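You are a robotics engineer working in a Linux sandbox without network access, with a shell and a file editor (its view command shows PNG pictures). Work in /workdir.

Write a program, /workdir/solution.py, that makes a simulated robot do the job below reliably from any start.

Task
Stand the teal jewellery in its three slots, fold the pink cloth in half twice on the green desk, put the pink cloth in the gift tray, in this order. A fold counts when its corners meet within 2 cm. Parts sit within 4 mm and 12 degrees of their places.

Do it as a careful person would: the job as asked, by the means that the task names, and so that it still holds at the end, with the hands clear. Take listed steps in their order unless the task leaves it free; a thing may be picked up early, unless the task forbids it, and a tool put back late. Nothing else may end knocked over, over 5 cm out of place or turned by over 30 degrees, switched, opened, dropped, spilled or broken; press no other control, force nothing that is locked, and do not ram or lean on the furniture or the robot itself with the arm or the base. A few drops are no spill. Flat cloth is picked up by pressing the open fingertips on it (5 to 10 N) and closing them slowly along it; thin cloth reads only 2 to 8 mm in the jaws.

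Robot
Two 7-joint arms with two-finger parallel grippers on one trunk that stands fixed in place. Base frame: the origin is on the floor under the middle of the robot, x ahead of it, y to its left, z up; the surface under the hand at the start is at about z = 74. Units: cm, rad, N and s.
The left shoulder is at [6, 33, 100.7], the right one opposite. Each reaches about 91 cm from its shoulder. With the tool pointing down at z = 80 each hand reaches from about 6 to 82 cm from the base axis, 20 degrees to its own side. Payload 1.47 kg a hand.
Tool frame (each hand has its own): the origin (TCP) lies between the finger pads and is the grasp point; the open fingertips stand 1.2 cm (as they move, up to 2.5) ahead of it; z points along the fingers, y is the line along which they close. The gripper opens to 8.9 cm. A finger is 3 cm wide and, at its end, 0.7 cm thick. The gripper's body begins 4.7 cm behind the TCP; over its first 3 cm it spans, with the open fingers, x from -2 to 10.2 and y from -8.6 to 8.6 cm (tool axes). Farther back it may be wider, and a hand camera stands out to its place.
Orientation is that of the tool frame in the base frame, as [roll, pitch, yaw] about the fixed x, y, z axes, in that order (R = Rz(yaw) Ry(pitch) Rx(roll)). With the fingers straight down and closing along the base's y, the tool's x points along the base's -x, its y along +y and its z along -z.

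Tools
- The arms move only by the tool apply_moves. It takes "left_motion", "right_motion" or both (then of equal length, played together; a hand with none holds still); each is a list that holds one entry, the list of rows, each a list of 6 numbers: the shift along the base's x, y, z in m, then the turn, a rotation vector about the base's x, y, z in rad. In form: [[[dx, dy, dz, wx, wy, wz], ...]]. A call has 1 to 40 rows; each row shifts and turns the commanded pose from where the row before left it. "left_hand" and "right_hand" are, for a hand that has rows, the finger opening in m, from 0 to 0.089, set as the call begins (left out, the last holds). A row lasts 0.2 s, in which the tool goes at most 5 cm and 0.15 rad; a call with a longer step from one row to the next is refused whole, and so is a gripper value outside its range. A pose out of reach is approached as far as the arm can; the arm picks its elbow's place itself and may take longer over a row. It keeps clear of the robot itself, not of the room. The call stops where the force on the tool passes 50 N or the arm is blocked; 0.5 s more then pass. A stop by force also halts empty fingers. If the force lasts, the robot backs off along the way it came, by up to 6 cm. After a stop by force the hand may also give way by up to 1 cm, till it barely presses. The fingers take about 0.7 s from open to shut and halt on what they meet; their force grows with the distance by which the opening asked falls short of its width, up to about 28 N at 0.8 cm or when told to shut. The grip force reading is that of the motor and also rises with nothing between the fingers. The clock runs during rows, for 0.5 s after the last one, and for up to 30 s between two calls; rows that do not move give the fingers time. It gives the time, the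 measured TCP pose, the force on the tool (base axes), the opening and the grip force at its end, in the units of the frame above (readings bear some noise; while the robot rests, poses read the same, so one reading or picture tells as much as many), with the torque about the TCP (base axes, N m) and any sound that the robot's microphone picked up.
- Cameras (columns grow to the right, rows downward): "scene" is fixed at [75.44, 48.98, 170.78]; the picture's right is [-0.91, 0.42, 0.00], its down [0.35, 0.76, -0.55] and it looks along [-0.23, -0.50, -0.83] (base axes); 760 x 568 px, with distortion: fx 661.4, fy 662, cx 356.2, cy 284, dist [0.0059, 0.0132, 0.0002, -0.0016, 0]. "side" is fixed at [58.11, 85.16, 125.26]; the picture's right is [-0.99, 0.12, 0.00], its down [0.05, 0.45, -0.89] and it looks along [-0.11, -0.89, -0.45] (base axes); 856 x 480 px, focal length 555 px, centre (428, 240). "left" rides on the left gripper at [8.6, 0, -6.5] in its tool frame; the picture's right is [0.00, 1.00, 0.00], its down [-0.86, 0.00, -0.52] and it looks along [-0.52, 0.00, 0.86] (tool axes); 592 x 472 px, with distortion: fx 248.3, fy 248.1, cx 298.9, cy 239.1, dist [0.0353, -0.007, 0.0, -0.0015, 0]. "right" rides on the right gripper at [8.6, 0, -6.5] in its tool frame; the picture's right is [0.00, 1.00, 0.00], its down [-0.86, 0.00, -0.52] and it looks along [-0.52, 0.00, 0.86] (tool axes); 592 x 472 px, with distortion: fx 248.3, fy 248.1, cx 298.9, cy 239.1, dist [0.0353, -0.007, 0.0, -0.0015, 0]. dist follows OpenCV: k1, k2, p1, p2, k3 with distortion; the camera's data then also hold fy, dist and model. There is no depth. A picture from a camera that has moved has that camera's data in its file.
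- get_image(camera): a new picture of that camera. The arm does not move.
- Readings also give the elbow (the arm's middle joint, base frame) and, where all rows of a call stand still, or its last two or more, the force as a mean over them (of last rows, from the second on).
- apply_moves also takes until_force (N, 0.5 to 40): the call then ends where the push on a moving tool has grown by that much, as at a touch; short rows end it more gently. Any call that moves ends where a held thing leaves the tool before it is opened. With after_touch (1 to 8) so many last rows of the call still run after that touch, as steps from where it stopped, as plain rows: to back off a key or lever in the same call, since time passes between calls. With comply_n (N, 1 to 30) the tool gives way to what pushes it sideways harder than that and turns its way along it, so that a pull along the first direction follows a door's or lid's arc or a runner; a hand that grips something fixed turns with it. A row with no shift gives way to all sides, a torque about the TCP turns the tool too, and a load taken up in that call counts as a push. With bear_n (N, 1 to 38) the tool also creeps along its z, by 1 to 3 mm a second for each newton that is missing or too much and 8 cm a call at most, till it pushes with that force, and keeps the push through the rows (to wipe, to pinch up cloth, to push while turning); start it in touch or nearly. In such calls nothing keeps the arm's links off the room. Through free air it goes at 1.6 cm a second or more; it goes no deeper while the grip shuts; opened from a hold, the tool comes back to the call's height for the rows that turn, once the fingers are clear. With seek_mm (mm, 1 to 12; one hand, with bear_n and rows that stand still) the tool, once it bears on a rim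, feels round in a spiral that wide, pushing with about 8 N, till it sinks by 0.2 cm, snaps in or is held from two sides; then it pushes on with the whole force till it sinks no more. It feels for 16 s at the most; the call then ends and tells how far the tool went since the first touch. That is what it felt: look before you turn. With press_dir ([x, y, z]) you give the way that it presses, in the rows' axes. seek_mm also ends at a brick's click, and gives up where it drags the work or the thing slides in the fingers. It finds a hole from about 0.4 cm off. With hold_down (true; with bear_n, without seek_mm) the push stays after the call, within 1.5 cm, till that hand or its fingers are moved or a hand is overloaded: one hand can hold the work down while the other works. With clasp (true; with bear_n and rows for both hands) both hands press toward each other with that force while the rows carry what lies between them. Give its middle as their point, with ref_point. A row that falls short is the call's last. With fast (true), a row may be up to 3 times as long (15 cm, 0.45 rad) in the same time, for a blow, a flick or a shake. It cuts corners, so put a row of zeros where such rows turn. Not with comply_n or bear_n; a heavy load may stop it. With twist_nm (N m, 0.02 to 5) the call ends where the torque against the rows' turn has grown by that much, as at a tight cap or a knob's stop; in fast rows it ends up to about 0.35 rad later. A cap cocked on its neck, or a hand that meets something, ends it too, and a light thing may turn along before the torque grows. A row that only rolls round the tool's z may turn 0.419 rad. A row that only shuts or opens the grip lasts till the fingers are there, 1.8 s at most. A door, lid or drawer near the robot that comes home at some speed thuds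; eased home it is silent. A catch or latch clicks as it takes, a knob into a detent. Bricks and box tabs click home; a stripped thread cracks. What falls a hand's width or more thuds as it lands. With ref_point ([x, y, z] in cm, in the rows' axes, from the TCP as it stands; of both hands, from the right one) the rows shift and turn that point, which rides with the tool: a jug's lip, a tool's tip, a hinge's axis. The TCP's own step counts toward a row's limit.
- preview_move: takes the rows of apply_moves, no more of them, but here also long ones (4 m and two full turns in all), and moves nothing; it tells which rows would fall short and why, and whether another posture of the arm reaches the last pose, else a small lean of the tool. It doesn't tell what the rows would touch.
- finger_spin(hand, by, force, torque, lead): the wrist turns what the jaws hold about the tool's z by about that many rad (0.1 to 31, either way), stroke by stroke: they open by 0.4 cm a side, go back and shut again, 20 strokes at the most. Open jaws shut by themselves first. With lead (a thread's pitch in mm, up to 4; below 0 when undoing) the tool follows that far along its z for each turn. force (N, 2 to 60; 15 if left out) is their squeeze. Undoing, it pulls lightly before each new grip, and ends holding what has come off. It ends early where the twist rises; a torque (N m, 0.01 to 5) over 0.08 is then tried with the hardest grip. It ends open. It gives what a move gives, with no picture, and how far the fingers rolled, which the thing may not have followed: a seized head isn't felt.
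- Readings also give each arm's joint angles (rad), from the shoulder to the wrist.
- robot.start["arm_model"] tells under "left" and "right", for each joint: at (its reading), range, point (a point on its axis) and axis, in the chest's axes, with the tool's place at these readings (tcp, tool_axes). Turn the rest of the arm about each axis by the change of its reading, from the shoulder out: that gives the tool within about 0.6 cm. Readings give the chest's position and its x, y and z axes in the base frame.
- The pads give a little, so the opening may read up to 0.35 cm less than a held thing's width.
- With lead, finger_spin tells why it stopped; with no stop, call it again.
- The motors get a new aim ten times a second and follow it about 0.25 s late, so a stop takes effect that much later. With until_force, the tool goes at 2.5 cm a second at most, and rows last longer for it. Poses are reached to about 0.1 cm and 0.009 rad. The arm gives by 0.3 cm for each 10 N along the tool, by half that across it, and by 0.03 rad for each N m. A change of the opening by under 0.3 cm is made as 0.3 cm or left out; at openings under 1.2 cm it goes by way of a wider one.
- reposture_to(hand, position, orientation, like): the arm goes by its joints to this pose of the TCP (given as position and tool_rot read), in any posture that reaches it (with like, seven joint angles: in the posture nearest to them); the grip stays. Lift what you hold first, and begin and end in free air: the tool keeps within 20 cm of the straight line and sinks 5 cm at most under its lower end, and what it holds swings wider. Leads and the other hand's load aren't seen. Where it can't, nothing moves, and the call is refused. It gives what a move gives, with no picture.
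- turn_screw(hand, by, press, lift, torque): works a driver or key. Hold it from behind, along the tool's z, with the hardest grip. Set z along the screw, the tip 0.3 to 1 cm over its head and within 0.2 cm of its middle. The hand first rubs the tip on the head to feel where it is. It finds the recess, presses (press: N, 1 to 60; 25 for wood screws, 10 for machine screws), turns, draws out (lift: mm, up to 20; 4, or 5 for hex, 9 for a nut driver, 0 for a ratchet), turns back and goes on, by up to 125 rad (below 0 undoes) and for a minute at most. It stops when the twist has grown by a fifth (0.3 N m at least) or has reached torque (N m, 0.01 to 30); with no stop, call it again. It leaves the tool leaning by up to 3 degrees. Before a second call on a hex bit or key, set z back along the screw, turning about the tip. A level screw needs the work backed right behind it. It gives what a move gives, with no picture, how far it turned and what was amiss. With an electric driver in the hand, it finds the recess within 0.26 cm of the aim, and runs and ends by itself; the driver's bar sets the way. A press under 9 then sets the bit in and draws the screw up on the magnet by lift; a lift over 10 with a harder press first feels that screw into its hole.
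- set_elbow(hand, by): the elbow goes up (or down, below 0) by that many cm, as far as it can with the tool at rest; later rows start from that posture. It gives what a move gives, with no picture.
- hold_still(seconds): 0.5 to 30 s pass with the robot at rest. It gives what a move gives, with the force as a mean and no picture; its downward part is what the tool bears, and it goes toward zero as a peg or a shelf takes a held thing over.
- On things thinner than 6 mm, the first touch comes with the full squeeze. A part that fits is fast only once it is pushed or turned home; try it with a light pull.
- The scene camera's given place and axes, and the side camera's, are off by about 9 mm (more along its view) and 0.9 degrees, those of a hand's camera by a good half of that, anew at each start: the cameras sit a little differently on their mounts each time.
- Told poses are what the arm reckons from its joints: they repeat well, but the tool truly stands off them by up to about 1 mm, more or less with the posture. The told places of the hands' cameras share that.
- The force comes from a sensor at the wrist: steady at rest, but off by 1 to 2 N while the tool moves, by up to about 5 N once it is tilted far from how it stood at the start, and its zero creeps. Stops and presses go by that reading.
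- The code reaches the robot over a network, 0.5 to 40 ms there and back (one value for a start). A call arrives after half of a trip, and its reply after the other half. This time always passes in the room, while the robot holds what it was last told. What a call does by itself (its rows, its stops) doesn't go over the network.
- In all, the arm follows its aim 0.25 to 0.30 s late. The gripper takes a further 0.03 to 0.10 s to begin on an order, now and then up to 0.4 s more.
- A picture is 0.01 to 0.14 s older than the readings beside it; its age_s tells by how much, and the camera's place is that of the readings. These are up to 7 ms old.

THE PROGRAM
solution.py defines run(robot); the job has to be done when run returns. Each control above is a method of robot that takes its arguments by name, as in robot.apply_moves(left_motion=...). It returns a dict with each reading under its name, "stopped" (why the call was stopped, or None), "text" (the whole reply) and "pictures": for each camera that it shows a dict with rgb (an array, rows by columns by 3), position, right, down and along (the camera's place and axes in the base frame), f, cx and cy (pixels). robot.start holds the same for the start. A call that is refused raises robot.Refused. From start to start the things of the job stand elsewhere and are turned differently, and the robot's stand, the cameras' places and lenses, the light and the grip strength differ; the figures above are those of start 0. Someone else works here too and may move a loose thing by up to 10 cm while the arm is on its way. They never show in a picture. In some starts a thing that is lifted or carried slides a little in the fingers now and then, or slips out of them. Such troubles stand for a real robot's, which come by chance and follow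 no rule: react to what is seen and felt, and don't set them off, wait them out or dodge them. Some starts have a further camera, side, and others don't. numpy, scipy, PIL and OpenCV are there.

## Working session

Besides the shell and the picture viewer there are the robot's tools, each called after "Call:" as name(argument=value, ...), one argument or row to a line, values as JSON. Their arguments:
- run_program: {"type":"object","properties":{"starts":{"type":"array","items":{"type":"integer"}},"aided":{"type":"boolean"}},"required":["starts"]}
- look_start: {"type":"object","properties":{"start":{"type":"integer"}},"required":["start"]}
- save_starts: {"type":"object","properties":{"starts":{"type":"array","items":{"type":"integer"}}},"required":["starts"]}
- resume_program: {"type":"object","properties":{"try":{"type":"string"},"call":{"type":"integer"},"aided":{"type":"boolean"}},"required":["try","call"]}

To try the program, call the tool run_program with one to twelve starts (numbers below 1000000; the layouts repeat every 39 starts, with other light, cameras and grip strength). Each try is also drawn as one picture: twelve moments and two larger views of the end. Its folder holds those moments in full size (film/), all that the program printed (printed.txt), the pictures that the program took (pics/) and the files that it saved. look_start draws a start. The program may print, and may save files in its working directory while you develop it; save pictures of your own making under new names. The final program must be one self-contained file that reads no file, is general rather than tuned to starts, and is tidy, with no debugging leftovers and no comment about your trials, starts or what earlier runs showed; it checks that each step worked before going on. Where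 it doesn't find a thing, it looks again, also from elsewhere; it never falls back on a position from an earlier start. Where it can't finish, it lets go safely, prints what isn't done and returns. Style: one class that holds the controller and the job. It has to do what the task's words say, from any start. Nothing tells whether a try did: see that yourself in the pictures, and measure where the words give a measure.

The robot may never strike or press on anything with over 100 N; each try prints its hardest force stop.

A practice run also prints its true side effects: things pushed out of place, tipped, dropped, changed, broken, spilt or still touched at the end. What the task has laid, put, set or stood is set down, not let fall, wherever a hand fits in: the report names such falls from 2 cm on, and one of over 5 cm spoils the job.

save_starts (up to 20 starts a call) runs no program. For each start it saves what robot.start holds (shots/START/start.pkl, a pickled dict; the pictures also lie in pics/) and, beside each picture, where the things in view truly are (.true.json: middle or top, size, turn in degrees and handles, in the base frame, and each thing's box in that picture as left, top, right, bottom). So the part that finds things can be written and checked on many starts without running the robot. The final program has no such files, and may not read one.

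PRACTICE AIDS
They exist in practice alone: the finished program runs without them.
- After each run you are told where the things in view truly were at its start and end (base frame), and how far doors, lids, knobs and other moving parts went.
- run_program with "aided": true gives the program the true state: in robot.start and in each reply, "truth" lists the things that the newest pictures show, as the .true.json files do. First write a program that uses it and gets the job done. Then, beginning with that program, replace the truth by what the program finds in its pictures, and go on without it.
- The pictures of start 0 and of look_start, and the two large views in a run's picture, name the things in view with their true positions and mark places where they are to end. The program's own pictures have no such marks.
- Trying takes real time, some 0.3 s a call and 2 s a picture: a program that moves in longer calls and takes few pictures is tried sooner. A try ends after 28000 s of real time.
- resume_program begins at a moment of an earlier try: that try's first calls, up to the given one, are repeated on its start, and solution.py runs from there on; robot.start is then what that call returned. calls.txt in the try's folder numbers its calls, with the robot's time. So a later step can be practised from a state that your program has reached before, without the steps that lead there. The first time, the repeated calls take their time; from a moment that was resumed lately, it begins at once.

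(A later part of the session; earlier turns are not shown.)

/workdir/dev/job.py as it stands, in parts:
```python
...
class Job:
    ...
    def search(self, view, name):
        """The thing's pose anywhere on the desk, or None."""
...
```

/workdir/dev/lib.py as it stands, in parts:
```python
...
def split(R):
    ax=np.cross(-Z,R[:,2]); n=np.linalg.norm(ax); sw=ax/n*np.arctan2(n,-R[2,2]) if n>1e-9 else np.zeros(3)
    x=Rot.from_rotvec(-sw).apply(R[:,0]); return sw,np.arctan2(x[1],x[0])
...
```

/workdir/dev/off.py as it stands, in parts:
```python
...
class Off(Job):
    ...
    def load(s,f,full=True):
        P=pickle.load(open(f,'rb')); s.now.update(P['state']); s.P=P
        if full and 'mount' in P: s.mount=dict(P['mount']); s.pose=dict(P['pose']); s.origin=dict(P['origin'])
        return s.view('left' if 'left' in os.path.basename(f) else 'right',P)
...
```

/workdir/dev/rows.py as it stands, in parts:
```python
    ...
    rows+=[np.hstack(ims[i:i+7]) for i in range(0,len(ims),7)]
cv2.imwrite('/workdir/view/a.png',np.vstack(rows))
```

```bash
cd /workdir; for d in runs/04[2-9]_* runs/05[0-8]_*; do echo "== $d"; grep -E "^ *[0-9.]+ #[0-9]+ (\{|peek|TOP)" $d/log.txt | python3 -c "
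import sys,re,ast,numpy as np
np.set_printoptions(precision=1,suppress=True,linewidth=200)
for l in list(sys.stdin)[:7]:
    if '{' in l: print(l[l.index('{'):].strip().replace(\"'\",'')[28:170]); continue
    m=re.search(r'\[\[.*?\]\]',l)
    if not m: continue
    C=np.array(ast.literal_eval(m.group(0))); 
    if np.ptp(C[:,1])>20: continue
    d=C-C.mean(0); print('  ',l.split()[2],'x',d[:,0],'y',d[:,1],'z',C[:,2]-74)
"; done
```

```text
== runs/042_start101
 9, end: [50, 0]}
== runs/043_start101
 9, end: [50, 0]}
   peek x [-0.5 -0.5 -0.4  1.5] y [-0.8  0.8  0.9 -1. ] z [1.4 1.5 2.3 3.2]
   peek x [-0.2 -0.5 -0.4  0.9] y [ 0.6  0.7  0.3 -1.4] z [0.1 0.1 0.2 0.1]
   TOP x [-0.2 -0.5 -0.4  0.9] y [ 0.6  0.7  0.2 -1.5] z [0.1 0.1 0.2 0.1]
== runs/044_start101
, end: [50, 0], w: 4, f: 7}
   peek x [ 0.1 -8.5  4.   4.2] y [-3.8  4.6 -0.3 -0.5] z [0.1 0.1 2.7 2.2]
   peek x [-1.2 -7.9  4.4  4.6] y [ 1.7  3.2 -2.3 -2.7] z [1.7 0.2 0.1 0.1]
   peek x [-1.2 -7.8  4.5  4.6] y [ 1.8  3.3 -2.3 -2.7] z [1.6 0.2 0.1 0.1]
   peek x [-1.2 -7.8  4.5  4.6] y [ 1.8  3.3 -2.3 -2.7] z [1.6 0.2 0.1 0.1]
== runs/045_start101
, end: [50, 0], w: 4, f: 14}
   peek x [-1.   0.   0.8  0.2] y [-1.   1.3  1.1 -1.4] z [1.9 2.9 3.5 2.3]
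   peek x [-0.3 -0.1  0.4  0. ] y [ 0.3  0.1 -0.  -0.3] z [0.1 0.1 0.1 0.1]
   peek x [-0.3 -0.1  0.4  0. ] y [ 0.2  0.1 -0.1 -0.3] z [0.1 0.1 0.1 0.1]
   peek x [-0.3 -0.1  0.4  0. ] y [ 0.2  0.1 -0.1 -0.3] z [0.1 0.1 0.1 0.1]
== runs/046_start101
, end: [50, 0], w: 5, f: 18}
   peek x [-0.1  0.7  0.4 -0.9] y [-1.4  0.7  1.4 -0.7] z [1.7 1.9 2.9 3.5]
   peek x [ 1.9  1.8  1.9 -5.6] y [ 0.7  1.   0.6 -2.3] z [0.1 0.1 0.2 0.1]
   peek x [ 1.9  1.9  1.9 -5.7] y [ 0.7  1.   0.5 -2.2] z [0.1 0.1 0.2 0.1]
   peek x [ 1.9  1.9  1.9 -5.7] y [ 0.7  1.   0.5 -2.2] z [0.1 0.1 0.2 0.1]
== runs/047_start101
, end: [50, 0], w: 3, f: 10}
   peek x [-1.1 -0.4  0.5  0.8] y [-1.1  1.   1.7 -1.7] z [2.6 2.5 4.3 3.6]
   peek x [-0.5 -0.4  0.2  0.8] y [ 0.6  1.   0.  -1.6] z [0.1 0.1 0.1 0.1]
   peek x [-0.5 -0.5  0.5  0.7] y [ 0.7  1.1 -0.5 -1.5] z [0.1 0.1 0.1 0.1]
   peek x [-0.5 -0.5  0.5  0.7] y [ 0.7  1.1 -0.5 -1.5] z [0.1 0.1 0.1 0.1]
== runs/048_start101
 4, inset: 1.0, f: 10, stage: 1}
   TOP x [-0.3 -0.1  0.4  0. ] y [ 0.2  0.1 -0.1 -0.3] z [0.1 0.1 0.1 0.1]
   peek x [-0.4  0.   0.6 -0.2] y [-1.3  1.6  1.5 -1.7] z [1.6 1.6 2.1 1.7]
   peek x [ 0.1 -0.1 -0.1  0.2] y [-0.5  0.7  0.7 -0.9] z [0.1 0.1 0.2 0.1]
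   TOP x [ 0.1 -0.2 -0.1  0.2] y [-0.4  0.8  0.4 -0.7] z [0.1 0.1 0.3 0.1]
   peek x [-0.5  0.2  0.6 -0.2] y [-0.7  0.9  1.1 -1.3] z [1.6 1.6 2.1 1.5]
   peek x [-1.   0.1  0.8  0.3] y [-0.6  0.5  0.5 -0.4] z [0.1 1.2 1.2 0.1]
== runs/049_start101
 6, inset: 2.2, f: 14, stage: 1}
   TOP x [-0.3 -0.1  0.4  0. ] y [ 0.2  0.1 -0.1 -0.3] z [0.1 0.1 0.1 0.1]
   peek x [-0.1 -0.7  0.5  0.4] y [-0.6  1.   0.3 -0.6] z [4.6 4.6 6.1 4.1]
   peek x [ 0.2 -1.   0.5  0.4] y [ 0.2  0.5 -0.2 -0.6] z [0.1 0.3 0.1 0.1]
   TOP x [ 0.2 -1.   0.4  0.5] y [ 0.2  0.5 -0.3 -0.5] z [0.1 0.3 0.1 0.1]
   peek x [ 0.6 -0.4 -0.6  0.5] y [-1.5  0.7  2.6 -1.6] z [4.5 4.4 8.3 4. ]
   peek x [ 0.4 -1.2  0.2  0.7] y [ 0.5  1.  -1.2 -0.2] z [0.7 0.7 0.3 0.1]
== runs/050_start101
, end: [48, 2], w: 4, f: 16, taut: 0.3}
   peek x [-1.2 -9.1  5.3  4.9] y [-3.4  1.6  1.1  0.8] z [1.3 0.1 2.9 2.3]
   peek x [  0.6 -13.3   6.6   6.1] y [-1.6  2.9 -0.4 -0.9] z [0.1 0.1 0.1 0.1]
   TOP x [  0.2 -12.9   7.    5.8] y [-1.4  3.6 -1.4 -0.8] z [0.2 0.1 0.1 0.1]
== runs/051_start101
, end: [48, 2], w: 4, f: 14, seq: 3, taut: 0.3}
   peek x [-2.1 -0.5  1.1  1.5] y [-0.6  1.4  0.3 -1.2] z [0.1 0.1 1.8 1.6]
   peek x [-1.5 -0.9  1.2  1. ] y [ 1.   1.2 -0.4 -1.9] z [0.1 0.2 0.1 0.1]
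   TOP x [-1.5 -1.   1.2  1.2] y [ 1.2  1.1 -0.6 -1.5] z [0.1 0.3 0.1 0.1]
== runs/052_start101
, end: [48, 2], w: 4, f: 16, flip: 1, ln: 40, lf: 10, taut: 0.3}
   peek x [-0.3 -0.9  0.2  1.1] y [-1.3  1.1  1.8 -1.5] z [2.2 1.5 2.4 3. ]
   peek x [ 0.1 -0.8 -0.1  0.9] y [ 0.1  0.7  0.4 -1.2] z [0.1 0.1 0.1 0.1]
   TOP x [ 0.  -0.9  0.1  0.6] y [ 0.2  0.8 -0.1 -1.1] z [0.1 0.2 0.1 0.1]
== runs/053_start101
   peek x [-3.  -2.4  2.8  2.6] y [-3.3  3.   0.2  0.2] z [0.1 0.1 2.6 2.2]
   peek x [-2.7 -3.4  3.1  2.9] y [-1.1  2.   0.1 -0.9] z [0.1 3.4 0.1 0.1]
   peek x [-3.  -3.3  3.5  2.7] y [-0.9  2.2 -0.6 -0.8] z [0.1 3.3 0.1 0.1]
   peek x [-3.  -3.3  3.5  2.7] y [-0.9  2.2 -0.6 -0.8] z [0.1 3.3 0.1 0.1]
== runs/054_start101
, ops: [{s: 2.4, w: 5, f: 12, end: [44, 2]}, {s: 2.4, w: 4, f: 10, inset: 1, end: [44, 2]}, {s: 7.3, w: 4, f: 10, inset: 1, end: [48, 2]}]}
   peek x [-0.4 -0.1 -0.5  1. ] y [-1.   1.1  1.1 -1.2] z [2.4 2.3 2.7 2.5]
   peek x [-0.5 -0.  -0.5  1. ] y [-1.   1.1  1.  -1.2] z [2.2 2.2 2.6 2.4]
   TOP x [-0.8 -0.1 -0.5  1.3] y [-1.7  2.   2.  -2.4] z [0.1 0.1 0.1 0.1]
   peek x [-4.1  3.9  2.5 -2.2] y [ 0.4 -0.6  0.4 -0. ] z [11.2  4.1  2.8 10.5]
   peek x [-4.2  3.8  2.4 -2.2] y [ 0.5 -0.7  0.3 -0. ] z [11.2  4.2  2.8 10.4]
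   TOP x [-2.9  3.   2.1 -2. ] y [ 1.  -0.1  1.3 -2.1] z [0.1 0.1 0.1 0.4]
== runs/055_start101
, ops: [{s: 6, w: 6, f: 12, end: [58, 14]}, {s: 2.4, w: 4, f: 10, inset: 1, drag: 18, end: [44, 2]}, {s: 4.8, w: 4, f: 10, inset: 1, end: [46,
   peek x [-1.2  0.2  0.6  0.3] y [-0.7  1.1  1.  -1.3] z [3.5 3.5 4.  3.5]
   peek x [-1.2  0.2  0.7  0.4] y [-0.7  1.1  1.  -1.3] z [3.5 3.5 4.  3.5]
   TOP x [-0.9 -0.2  0.7  0.5] y [-0.9  0.8  0.9 -0.9] z [0.1 0.1 0.1 0.1]
   peek x [-0.1 -0.4 -0.   0.7] y [-2.8  2.4  3.4 -3. ] z [0.1 0.1 0.1 0.1]
   peek x [-0.1 -0.4 -0.   0.7] y [-2.8  2.4  3.5 -3.1] z [0.1 0.1 0.1 0. ]
   TOP x [ 0.1 -0.6 -0.4  0.8] y [-2.8  2.4  3.2 -2.9] z [0.1 0.1 0.1 0. ]
== runs/056_start101
, sign: -1, ops: [{w: 5, f: 12, lock: 40, end: [48, 24]}]}
   peek x [-0.8 -0.   0.7  0.2] y [-1.   0.8  0.8 -0.6] z [0.5 0.8 1.9 0.9]
   peek x [-0.4 -0.6  0.6  0.4] y [-0.6 -0.5  1.3 -0.2] z [0.8 0.1 0.8 0.8]
   TOP x [-0.3 -0.7  0.5  0.4] y [-0.5 -0.6  1.2 -0.1] z [0.7 0.1 0.7 0.8]
== runs/057_start101
, sign: -1, ops: [{w: 8.2, f: 12, lock: 40, end: [48, 22], last: -25}]}
   peek x [-0.9  0.6  1.  -0.6] y [ 0.1  0.8  0.7 -1.5] z [0.3 0.5 1.4 0.2]
   peek x [-0.1 -0.6  0.8 -0. ] y [-0.6 -0.1  1.4 -0.6] z [0.5 0.1 0.7 0.6]
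   TOP x [-0.1 -0.6  0.8 -0. ] y [-0.6 -0.1  1.4 -0.6] z [0.5 0.1 0.7 0.7]
== runs/058_start101
, sign: -1, ops: [{w: 4.4, f: 12, lock: 55, end: [48, 24], s: 7.6}]}
   peek x [-2.8  0.5  1.9  0.4] y [ 0.8  1.4  1.3 -3.4] z [0.1 0.7 2.6 1.1]
   peek x [-1.5 -0.5  1.6  0.5] y [-1.8 -0.2  2.6 -0.5] z [0.4 0.1 0.7 0.2]
   TOP x [-1.7 -0.7  1.4  0.8] y [-2.  -0.4  2.4  0. ] z [0.6 0.1 0.8 0.2]
```

```bash
cd /workdir; for d in 043 044 045 050 053 056 057 048; do echo "== $d"; grep -E "apply" runs/${d}_start101/log.txt | awk '{for(i=1;i<=NF;i++) if($i=="w"){ if ($(i+1)<1.9) printf "%s%s %s:%s/%s  ", $2,$4,$5,$(i+1),$(i+2)}}' | cut -c1-420; echo; done; grep -E "apply" runs/041_start101/log.txt | awk '{for(i=1;i<=NF;i++) if($i=="w"){ if ($(i+1)<1.9) printf "%s%s:%s/%s  ", $2,$4,$(i+1),$(i+2)}}' | cut -c1-1800; python3 -c "
import json;print([t for t in json.load(open('shots/0/pics/000_scene.true.json' )) if 'cloth' in t['name']])" 2>/dev/null || ls shots/0 shots/0/pics
```

```text
== 043
#9l n1:0.62/24.2  #9r n1:0.27/27.7  #10l n3:0.31/28.2  #10r n3:0.27/27.8  #11l n12:0.31/28.2  #11r n12:0.27/28.2  #14l n20:0.31/27.9  #14r n20:0.27/27.6  

== 044
#6l n1:0.23/6.7  #6r n1:0.27/6.9  #7l n4:0.23/5.9  #7r n4:0.2/4.5  #8l n12:0.23/6.7  #8r n12:0.2/3.9  #11l n20:0.23/6.2  #11r n20:0.2/4.9  

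== 045
#6l n1:0.31/9.1  #6r n1:0.35/10.7  #7l n4:0.27/7.9  #7r n4:0.23/8.2  #8l n12:0.27/8.0  #8r n12:0.23/7.6  #11l n20:0.27/7.5  #11r n20:0.23/7.8  

== 050
#8l n1:0.31/5.8  #8r n1:0.27/27.8  #10l n4:0.23/3.5  #10r n4:0.16/27.7  #12l n11:0.23/3.1  #12r n11:0.16/27.8  #14l n18:0.23/3.5  #14r n18:0.2/28.0  

== 053
#8l n1:0.2/27.3  #8r n1:0.39/7.1  #9l n1:0.2/27.6  #9r n1:0.39/6.5  #10l n5:0.2/28.2  #10r n5:0.39/6.5  #11l n1:0.2/28.2  #11r n1:0.39/6.3  #12l n5:0.2/28.4  #12r n5:0.39/6.4  #14l n4:0.2/27.8  #14r n4:0.2/27.8  #16l n11:0.2/27.8  #16r n11:0.2/27.7  #18l n18:0.2/27.9  #18r n18:0.2/28.3  

== 056
#6r n1:0.43/7.7  #8r n18:0.39/6.6  #13r n17:0.39/6.5  

== 057
#6r n1:0.43/8.6  #8r n18:0.39/7.3  #13r n18:0.35/6.7  

== 048
#19r n1:0.51/4.2  #21r n3:0.31/28.5  #23r n10:0.31/27.9  #24r n5:0.31/27.6  #26r n16:0.31/27.6  #41r n1:0.31/28.1  #43r n3:0.27/27.6  #45r n10:0.27/27.9  #46r n5:0.27/27.4  #48r n16:0.27/28.3  

#35l:0.47/5.6  #35r:0.35/8.9  #36l:0.43/3.8  #36r:0.31/8.2  #37l:0.43/3.4  #37r:0.31/8.4  #38l:0.27/28.0  #38r:0.31/7.1  #39l:0.27/28.0  #39r:0.31/8.4  #40l:0.27/27.7  #40r:0.31/7.2  #42l:0.27/27.5  #42r:0.31/6.9  #43l:0.27/27.8  #43r:0.31/7.5  #44l:0.27/27.6  #44r:0.31/7.4  #45l:0.27/27.9  #45r:0.31/8.1  #55l:0.27/8.5  #55r:0.0/0.0  #56l:0.27/7.7  #56r:0.0/0.1  #61r:0.27/8.1  #62r:0.31/7.7  #63l:0.35/9.6  #63r:0.31/8.2  #64l:0.27/7.5  #64r:0.27/7.3  #65l:0.27/7.6  #65r:0.27/6.9  #66l:0.27/7.9  #66r:0.27/7.3  #68l:0.27/7.3  #68r:0.27/7.2  #69l:0.27/8.0  #69r:0.27/6.9  #70l:0.27/7.5  #70r:0.27/7.6  #71l:0.27/7.1  #71r:0.27/7.5  #81l:0.2/26.7  #81r:0.2/28.0  #82l:0.2/26.6  #82r:0.2/27.3  #83l:0.2/26.0  #83r:0.2/27.6  #84l:0.2/26.4  #84r:0.2/28.4  #85l:0.2/26.2  #85r:0.2/28.4  #86l:0.2/26.3  #86r:0.2/28.2  #88l:0.2/26.4  #88r:0.2/28.1  #89l:0.2/26.2  #89r:0.2/28.3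  #90l:0.2/25.7  #90r:0.2/28.1  #91l:0.2/26.5  #91r:0.2/27.9  #101l:0.51/27.5  #101r:0.0/23.3  #102l:0.2/26.9  #102r:0.0/22.7  #107r:0.2/28.3  #108r:0.2/27.4  #109l:0.27/27.7  #109r:0.2/28.3  #110l:0.2/26.5  #110r:0.2/28.2  #111l:0.2/26.6  #111r:0.2/29.0  #112l:0.2/27.3  #112r:0.2/28.0  #114l:0.2/26.8  #114r:0.2/28.3  #115l:0.2/26.9  #115r:0.2/27.8  #116l:0.2/26.4  #116r:0.2/28.1  #117l:0.2/26.9  #117r:0.2/28.4  #127l:0.62/4.3  #127r:0.35/10.0  #128l:0.16/27.2  #128r:0.23/6.8  #129l:0.16/27.7  #129r:0.23/6.5  #130l:0.16/27.4  #130r:0.23/5.9  #131l:0.16/27.1  #131r:0.23/6.5  #132l:0.16/28.1  #132r:0.23/6.0  #134l:0.16/27.7  #134r:0.23/5.9  #135l:0.16/27.7  #135r:0.23/5.8  #136l:0.16/28.3  #136r:0.23/6.4  #137l:0.16/27.3  #137r:0.23/6.5  #147l:0.23/5.7  #147r:0.23/6.1  #148l:0.23/5.5  #148r:0.2/6.2  #149l:0.23/5.3  #149r:0.2/6.3  #151l:0.23/5.6  #151r:0.2/6.4  #164r:0.39/8.3  #165r:0.39/8.0  #166r:0.39/7.9  #168r:0.
shots/0:
pics
start.pkl

shots/0/pics:
000_left.json
000_left.png
000_left.true.json
000_right.json
000_right.png
000_right.true.json
000_scene.json
000_scene.png
000_scene.true.json
000_side.json
000_side.png
000_side.true.json
```

```bash
cd /workdir; sed -n 1,22p runs/055_start101/log.txt | cut -c1-170; cat dev/x9.py; ls runs/055_start101 | head -40 | tr '\n' ' '
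```

```text
 293.2 #0 {'run': '041_start101', 'top': 'c07', 'ops': [{'s': 6, 'w': 6, 'f': 12, 'end': [58, 14]}, {'s': 2.4, 'w': 4, 'f': 10, 'inset': 1, 'drag': 18, 'end': [44, 2]}, {
    295.2 #1 apply l n7 [ 33.99  40.07 103.98] F [0.9 0.6 0.6] w 8.89 0.1 q [ 0.24 -0.72 -0.36  2.4  -0.23  1.43  0.  ] 
    297.7 #2 apply r n8 [46.4  11.67 82.44] F [ 0.2 -0.1  0.1] w 6.01 0.0 q [ 0.49  0.64  0.42  1.63 -0.31  0.94  1.03] 
    298.6 #3 apply r n2 [46.5  11.68 77.77] F [-0.2 -0.1  0.7] w 6.01 0.0 q [ 0.51  0.72  0.39  1.64 -0.34  0.85  1.04] 
    299.7 #4 apply r n3 [46.49 11.53 76.69] F [-0.2 -0.3  0.4] w 6.01 0.1 q [ 0.51  0.74  0.39  1.64 -0.35  0.83  1.05] 
    301.6 #5 apply r n3 [46.67 11.85 76.21] F [-0.1  0.3 10.2] w 6.16 3.7 q [ 0.52  0.75  0.38  1.64 -0.35  0.81  1.05] 
    303.8 #6 apply r n1 [46.77 11.86 76.67] F [ 0.8 -0.3 10.8] w 0.31 27.6 q [ 0.52  0.74  0.38  1.64 -0.35  0.82  1.05] 
    304.9 #7 apply r n3 [46.44 11.54 78.07] F [-0.3 -0.2  0.2] w 0.31 28.1 q [ 0.51  0.71  0.39  1.65 -0.33  0.85  1.04] 
 304.9 #7 PINCH ['right'] 0.31
    307.8 #9 apply r n19 [50.39 17.85 93.01] F [-0.3 -0.5  0.2] w 0.31 28.0 q [ 0.73  1.09  0.35  0.48 -0.2   1.69  0.89]  right hand out of reach, approached as far as t
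 309.9 #13 peek [[54.9, 16.2, 77.5], [56.3, 18.0, 77.5], [56.7, 17.9, 78.0], [56.4, 15.6, 77.5]] [50.08 17.81 90.55 -0.14]
    310.6 #14 apply r n23 [50.53 17.83 93.02] F [ 0.4 -0.3  0.3] w 0.31 27.8 q [ 0.74  1.12  0.35  0.42 -0.2   1.72  0.89]  right hand out of reach, approached as far as 
 310.6 #14 peek [[54.9, 16.2, 77.5], [56.3, 18.0, 77.5], [56.8, 17.9, 78.0], [56.5, 15.6, 77.5]] [50.16 17.83 90.55 -0.15]
    312.0 #15 apply r n3 [50.51 17.83 93.  ] F [ 0.1 -0.2  0.4] w 2.26 0.1 q [ 0.74  1.12  0.35  0.42 -0.2   1.72  0.89] 
    314.1 #16 apply r n8 [ 50.56  13.39 102.01] F [-0.5 -0.4  0.3] w 2.3 0.0 q [ 0.7   0.99  0.34  0.38 -0.17  1.88  0.85] 
    317.9 #17 apply l n8 [ 45.02  25.7  103.98] F [0.7 0.5 0.2] w 8.89 0.1 q [ 0.28 -0.67 -0.04  2.62 -0.26  0.66  0.4 ] 
    317.9 #17 apply r n8 [ 45.04  -2.32 103.92] F [0.2 0.  0. ] w 8.89 0.0 q [ 0.45 -0.23  0.32  2.23 -0.45  0.78  1.04] 
 317.9 #18 pic 1 left
 317.9 #19 pic 2 right
 317.9 #19 TOP 4 0.19 [[55.1, 17.0, 74.1], [55.8, 18.7, 74.1], [56.7, 18.8, 74.1], [56.5, 17.0, 74.1]] [1.8, 0.9, 1.8, 1.4, 2.4, 1.8]
 317.9 #19 NEAT 2 [-3.1  -1.01 -4.28  0.99] [1.33 0.22 0.25 0.41]
    321.0 #20 apply l n7 [ 34.08  39.94 104.03] F [0.9 0.4 0.4] w 8.89 0.1 q [ 0.24 -0.71 -0.35  2.4  -0.23  1.42  0.  ] 
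def MAIN(j):
    def say(t): print(t, j.now['clock'], *[(j.opening(h), j.now[h + '_gripper_force']) for h in SIDE])
    v = dict(run='041_start101', top='c07', end=[48, 2], w=4, f=16, taut=0.3); j.restore(v['run'])
    q = j.quadrangle(pickle.load(open(f"/workdir/runs/{v['run']}/{v['top']}_top.pkl", 'rb'))['outline'])
    grip = j.grip
    def g(hands, width, rows=3, **o):
        grip(hands, width, rows, **o)
        if width == 0:
            say('shut'); print(j.now['text'][:700])
            j.move({h: [(j.position(h) + 0.6 * UP, None)] for h in SIDE}); say('eased')
            grip(hands, None, 5); say('waited')
            grip(hands, 0, 1); say('again1')
            grip(hands, 0, 5); say('again5')
    j.grip = g
    fold2(j, q, v); j.peeks = True; j.peek(); j.peek(); print(j.gaps())
c04_top.jpg c04_top.pkl c08_top.jpg c08_top.pkl c12_top.jpg c12_top.pkl calls.txt film film.png h01.jpg h02.jpg h03.jpg h05.jpg h06.jpg h07.jpg h09.jpg h10.jpg h11.jpg log.txt p001_left.jpg p001_left.pkl p002_right.jpg p002_right.pkl p003_left.jpg p003_left.pkl p004_right.jpg p004_right.pkl p005_left.jpg p005_left.pkl p006_right.jpg p006_right.pkl pics printed.txt solution.py 
```

```bash
cd /workdir; grep -H " real " runs/041_*/log.txt runs/024_*/log.txt runs/023_*/log.txt runs/05[3-8]_*/log.txt; ls -la --time-style=full-iso runs/041_*/p001_left.jpg runs/041_*/log.txt | awk '{print $7,$9}'; nproc; ps aux | head -20
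```

```text
runs/041_start101/log.txt: 512.2 #272 real 1409.93
runs/041_start104/log.txt: 541.0 #289 real 1639.52
runs/041_start105/log.txt: 521.3 #281 real 1537.06
runs/041_start113/log.txt: 260.3 #130 real 645.57
runs/024_start100/log.txt: 145.6 #89 real 318.84
runs/024_start101/log.txt: 152.7 #95 real 327.97
runs/024_start102/log.txt: 156.6 #92 real 304.32
runs/024_start104/log.txt: 161.6 #89 real 301.33
runs/024_start105/log.txt: 195.4 #116 real 379.53
runs/024_start113/log.txt: 153.1 #89 real 315.93
runs/024_start130/log.txt: 152.1 #97 real 337.64
runs/024_start131/log.txt: 179.9 #103 real 375.6
runs/023_start14/log.txt:  73.2 #48 real 215.38
runs/023_start25/log.txt: 116.6 #68 real 300.43
runs/023_start3/log.txt: 104.7 #69 real 262.31
runs/023_start9/log.txt:  98.5 #63 real 241.0
runs/053_start101/log.txt: 329.4 #23 real 120.03
runs/054_start101/log.txt: 373.4 #57 real 247.77
runs/055_start101/log.txt: 365.8 #56 real 282.94
runs/056_start101/log.txt: 320.3 #18 real 82.36
runs/057_start101/log.txt: 319.4 #18 real 83.58
runs/058_start101/log.txt: 321.3 #18 real 74.7
21:27:31.410893887 runs/041_start101/log.txt
21:04:01.528110761 runs/041_start101/p001_left.jpg
21:31:17.514883733 runs/041_start104/log.txt
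21:03:58.018630902 runs/041_start104/p001_left.jpg
21:29:38.822888165 runs/041_start105/log.txt
21:04:01.805391118 runs/041_start105/p001_left.jpg
21:14:53.426927927 runs/041_start113/log.txt
21:04:07.887345165 runs/041_start113/p001_left.jpg
2
USER       PID %CPU %MEM    VSZ   RSS TTY      STAT START   TIME COMMAND
root         1  0.3  0.3  66268 13476 ?        S<Ll 15:51   1:32 /process_api --firecracker-init --addr 0.0.0.0:2024 --max-ws-buffer-size 32768 --block-local-connections --log-vsock-port 5002 --control-vsock-port 5001 --listen-vsock-port 2024 --tcp-readiness-only --auth-required
root         2  0.0  0.0      0     0 ?        S    15:51   0:00 [kthreadd]
root         3  0.0  0.0      0     0 ?        S    15:51   0:00 [pool_workqueue_release]
root         4  0.0  0.0      0     0 ?        I<   15:51   0:00 [kworker/R-rcu_gp]
root         5  0.0  0.0      0     0 ?        I<   15:51   0:00 [kworker/R-sync_wq]
root         6  0.0  0.0      0     0 ?        I<   15:51   0:00 [kworker/R-kvfree_rcu_reclaim]
root         7  0.0  0.0      0     0 ?        I<   15:51   0:00 [kworker/R-slub_flushwq]
root         8  0.0  0.0      0     0 ?        I<   15:51   0:00 [kworker/R-netns]
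root        10  0.0  0.0      0     0 ?        I<   15:51   0:00 [kworker/0:0H-kblockd]
root        13  0.0  0.0      0     0 ?        I<   15:51   0:00 [kworker/R-mm_percpu_wq]
root        14  0.0  0.0      0     0 ?        S    15:51   0:00 [ksoftirqd/0]
root        15  0.0  0.0      0     0 ?        I    15:51   0:01 [rcu_preempt]
root        16  0.0  0.0      0     0 ?        S    15:51   0:00 [rcu_exp_par_gp_kthread_worker/0]
root        17  0.0  0.0      0     0 ?        S    15:51   0:00 [rcu_exp_gp_kthread_worker]
root        18  0.0  0.0      0     0 ?        S    15:51   0:00 [migration/0]
root        19  0.0  0.0      0     0 ?        I<   15:51   0:00 [kworker/R-vmap_drain]
root        20  0.0  0.0      0     0 ?        I<   15:51   0:00 [kworker/R-vmap_drain_helpers]
root        21  0.0  0.0      0     0 ?        S    15:51   0:00 [cpuhp/0]
root        22  0.0  0.0      0     0 ?        S    15:51   0:00 [cpuhp/1]
```

```bash
cd /workdir; for f in runs/024_*/ runs/05[0-8]_*/; do echo $f $(stat -c '%w' $f/log.txt | cut -c12-19) $(stat -c '%y' $f/log.txt | cut -c12-19); done; cat shots/0/pics/000_scene.true.json | python3 -c "
import json,sys
for t in json.load(sys.stdin):
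    if 'cloth' in t['name']: print(t)"
```

```text
runs/024_start100/ 17:57:33 18:02:52
runs/024_start101/ 17:57:41 18:03:09
runs/024_start102/ 17:58:31 18:03:36
runs/024_start104/ 17:58:36 18:03:38
runs/024_start105/ 17:57:42 18:04:01
runs/024_start113/ 17:57:41 18:02:57
runs/024_start130/ 17:57:35 18:03:12
runs/024_start131/ 17:57:33 18:03:48
runs/050_start101/ 22:20:18 22:21:59
runs/051_start101/ 22:22:45 22:25:12
runs/052_start101/ 22:26:01 22:27:23
runs/053_start101/ 22:28:45 22:30:45
runs/054_start101/ 22:33:37 22:37:44
runs/055_start101/ 22:38:57 22:43:40
runs/056_start101/ 22:46:37 22:47:59
runs/057_start101/ 22:48:31 22:49:55
runs/058_start101/ 22:50:32 22:51:47Traceback (most recent call last):
  File "<string>", line 4, in <module>
    if 'cloth' in t['name']: print(t)
                  ~^^^^^^^^
TypeError: string indices must be integers, not 'str'
```

```bash
cd /workdir; cat > dev/tops.py <<'EOF'
"""tops.py cols dir...: the top views of the given tries, one block of rows per try"""
import sys,glob,cv2,numpy as np
cols=int(sys.argv[1]); rows=[]
for pat in sys.argv[2:]:
  pat,*sl=pat.split(':'); sl=slice(*[int(s) if s else None for s in sl]) if sl else slice(None)
  for d in sorted(glob.glob(f'/workdir/runs/{pat}*')):
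    fs=sorted(glob.glob(d+'/c*_top.jpg'),key=lambda f:int(f.split('/')[-1][1:-8]))[sl]
    W=min(1600//cols,400); ims=[]
    for f in fs:
        im=cv2.resize(cv2.imread(f),(W,W),interpolation=cv2.INTER_AREA); cv2.putText(im,d.split('start')[1]+' '+f.split('/')[-1][:-8],(3,14),0,0.45,(0,255,255),1); ims.append(im)
    while len(ims)%cols: ims.append(ims[0]*0)
    rows+=[np.hstack(ims[i:i+cols]) for i in range(0,len(ims),cols)]
cv2.imwrite('/workdir/view/a.png',np.vstack(rows))
EOF
python3 dev/tops.py 6 041_start104 041_start105
```

```text
(no output)
```

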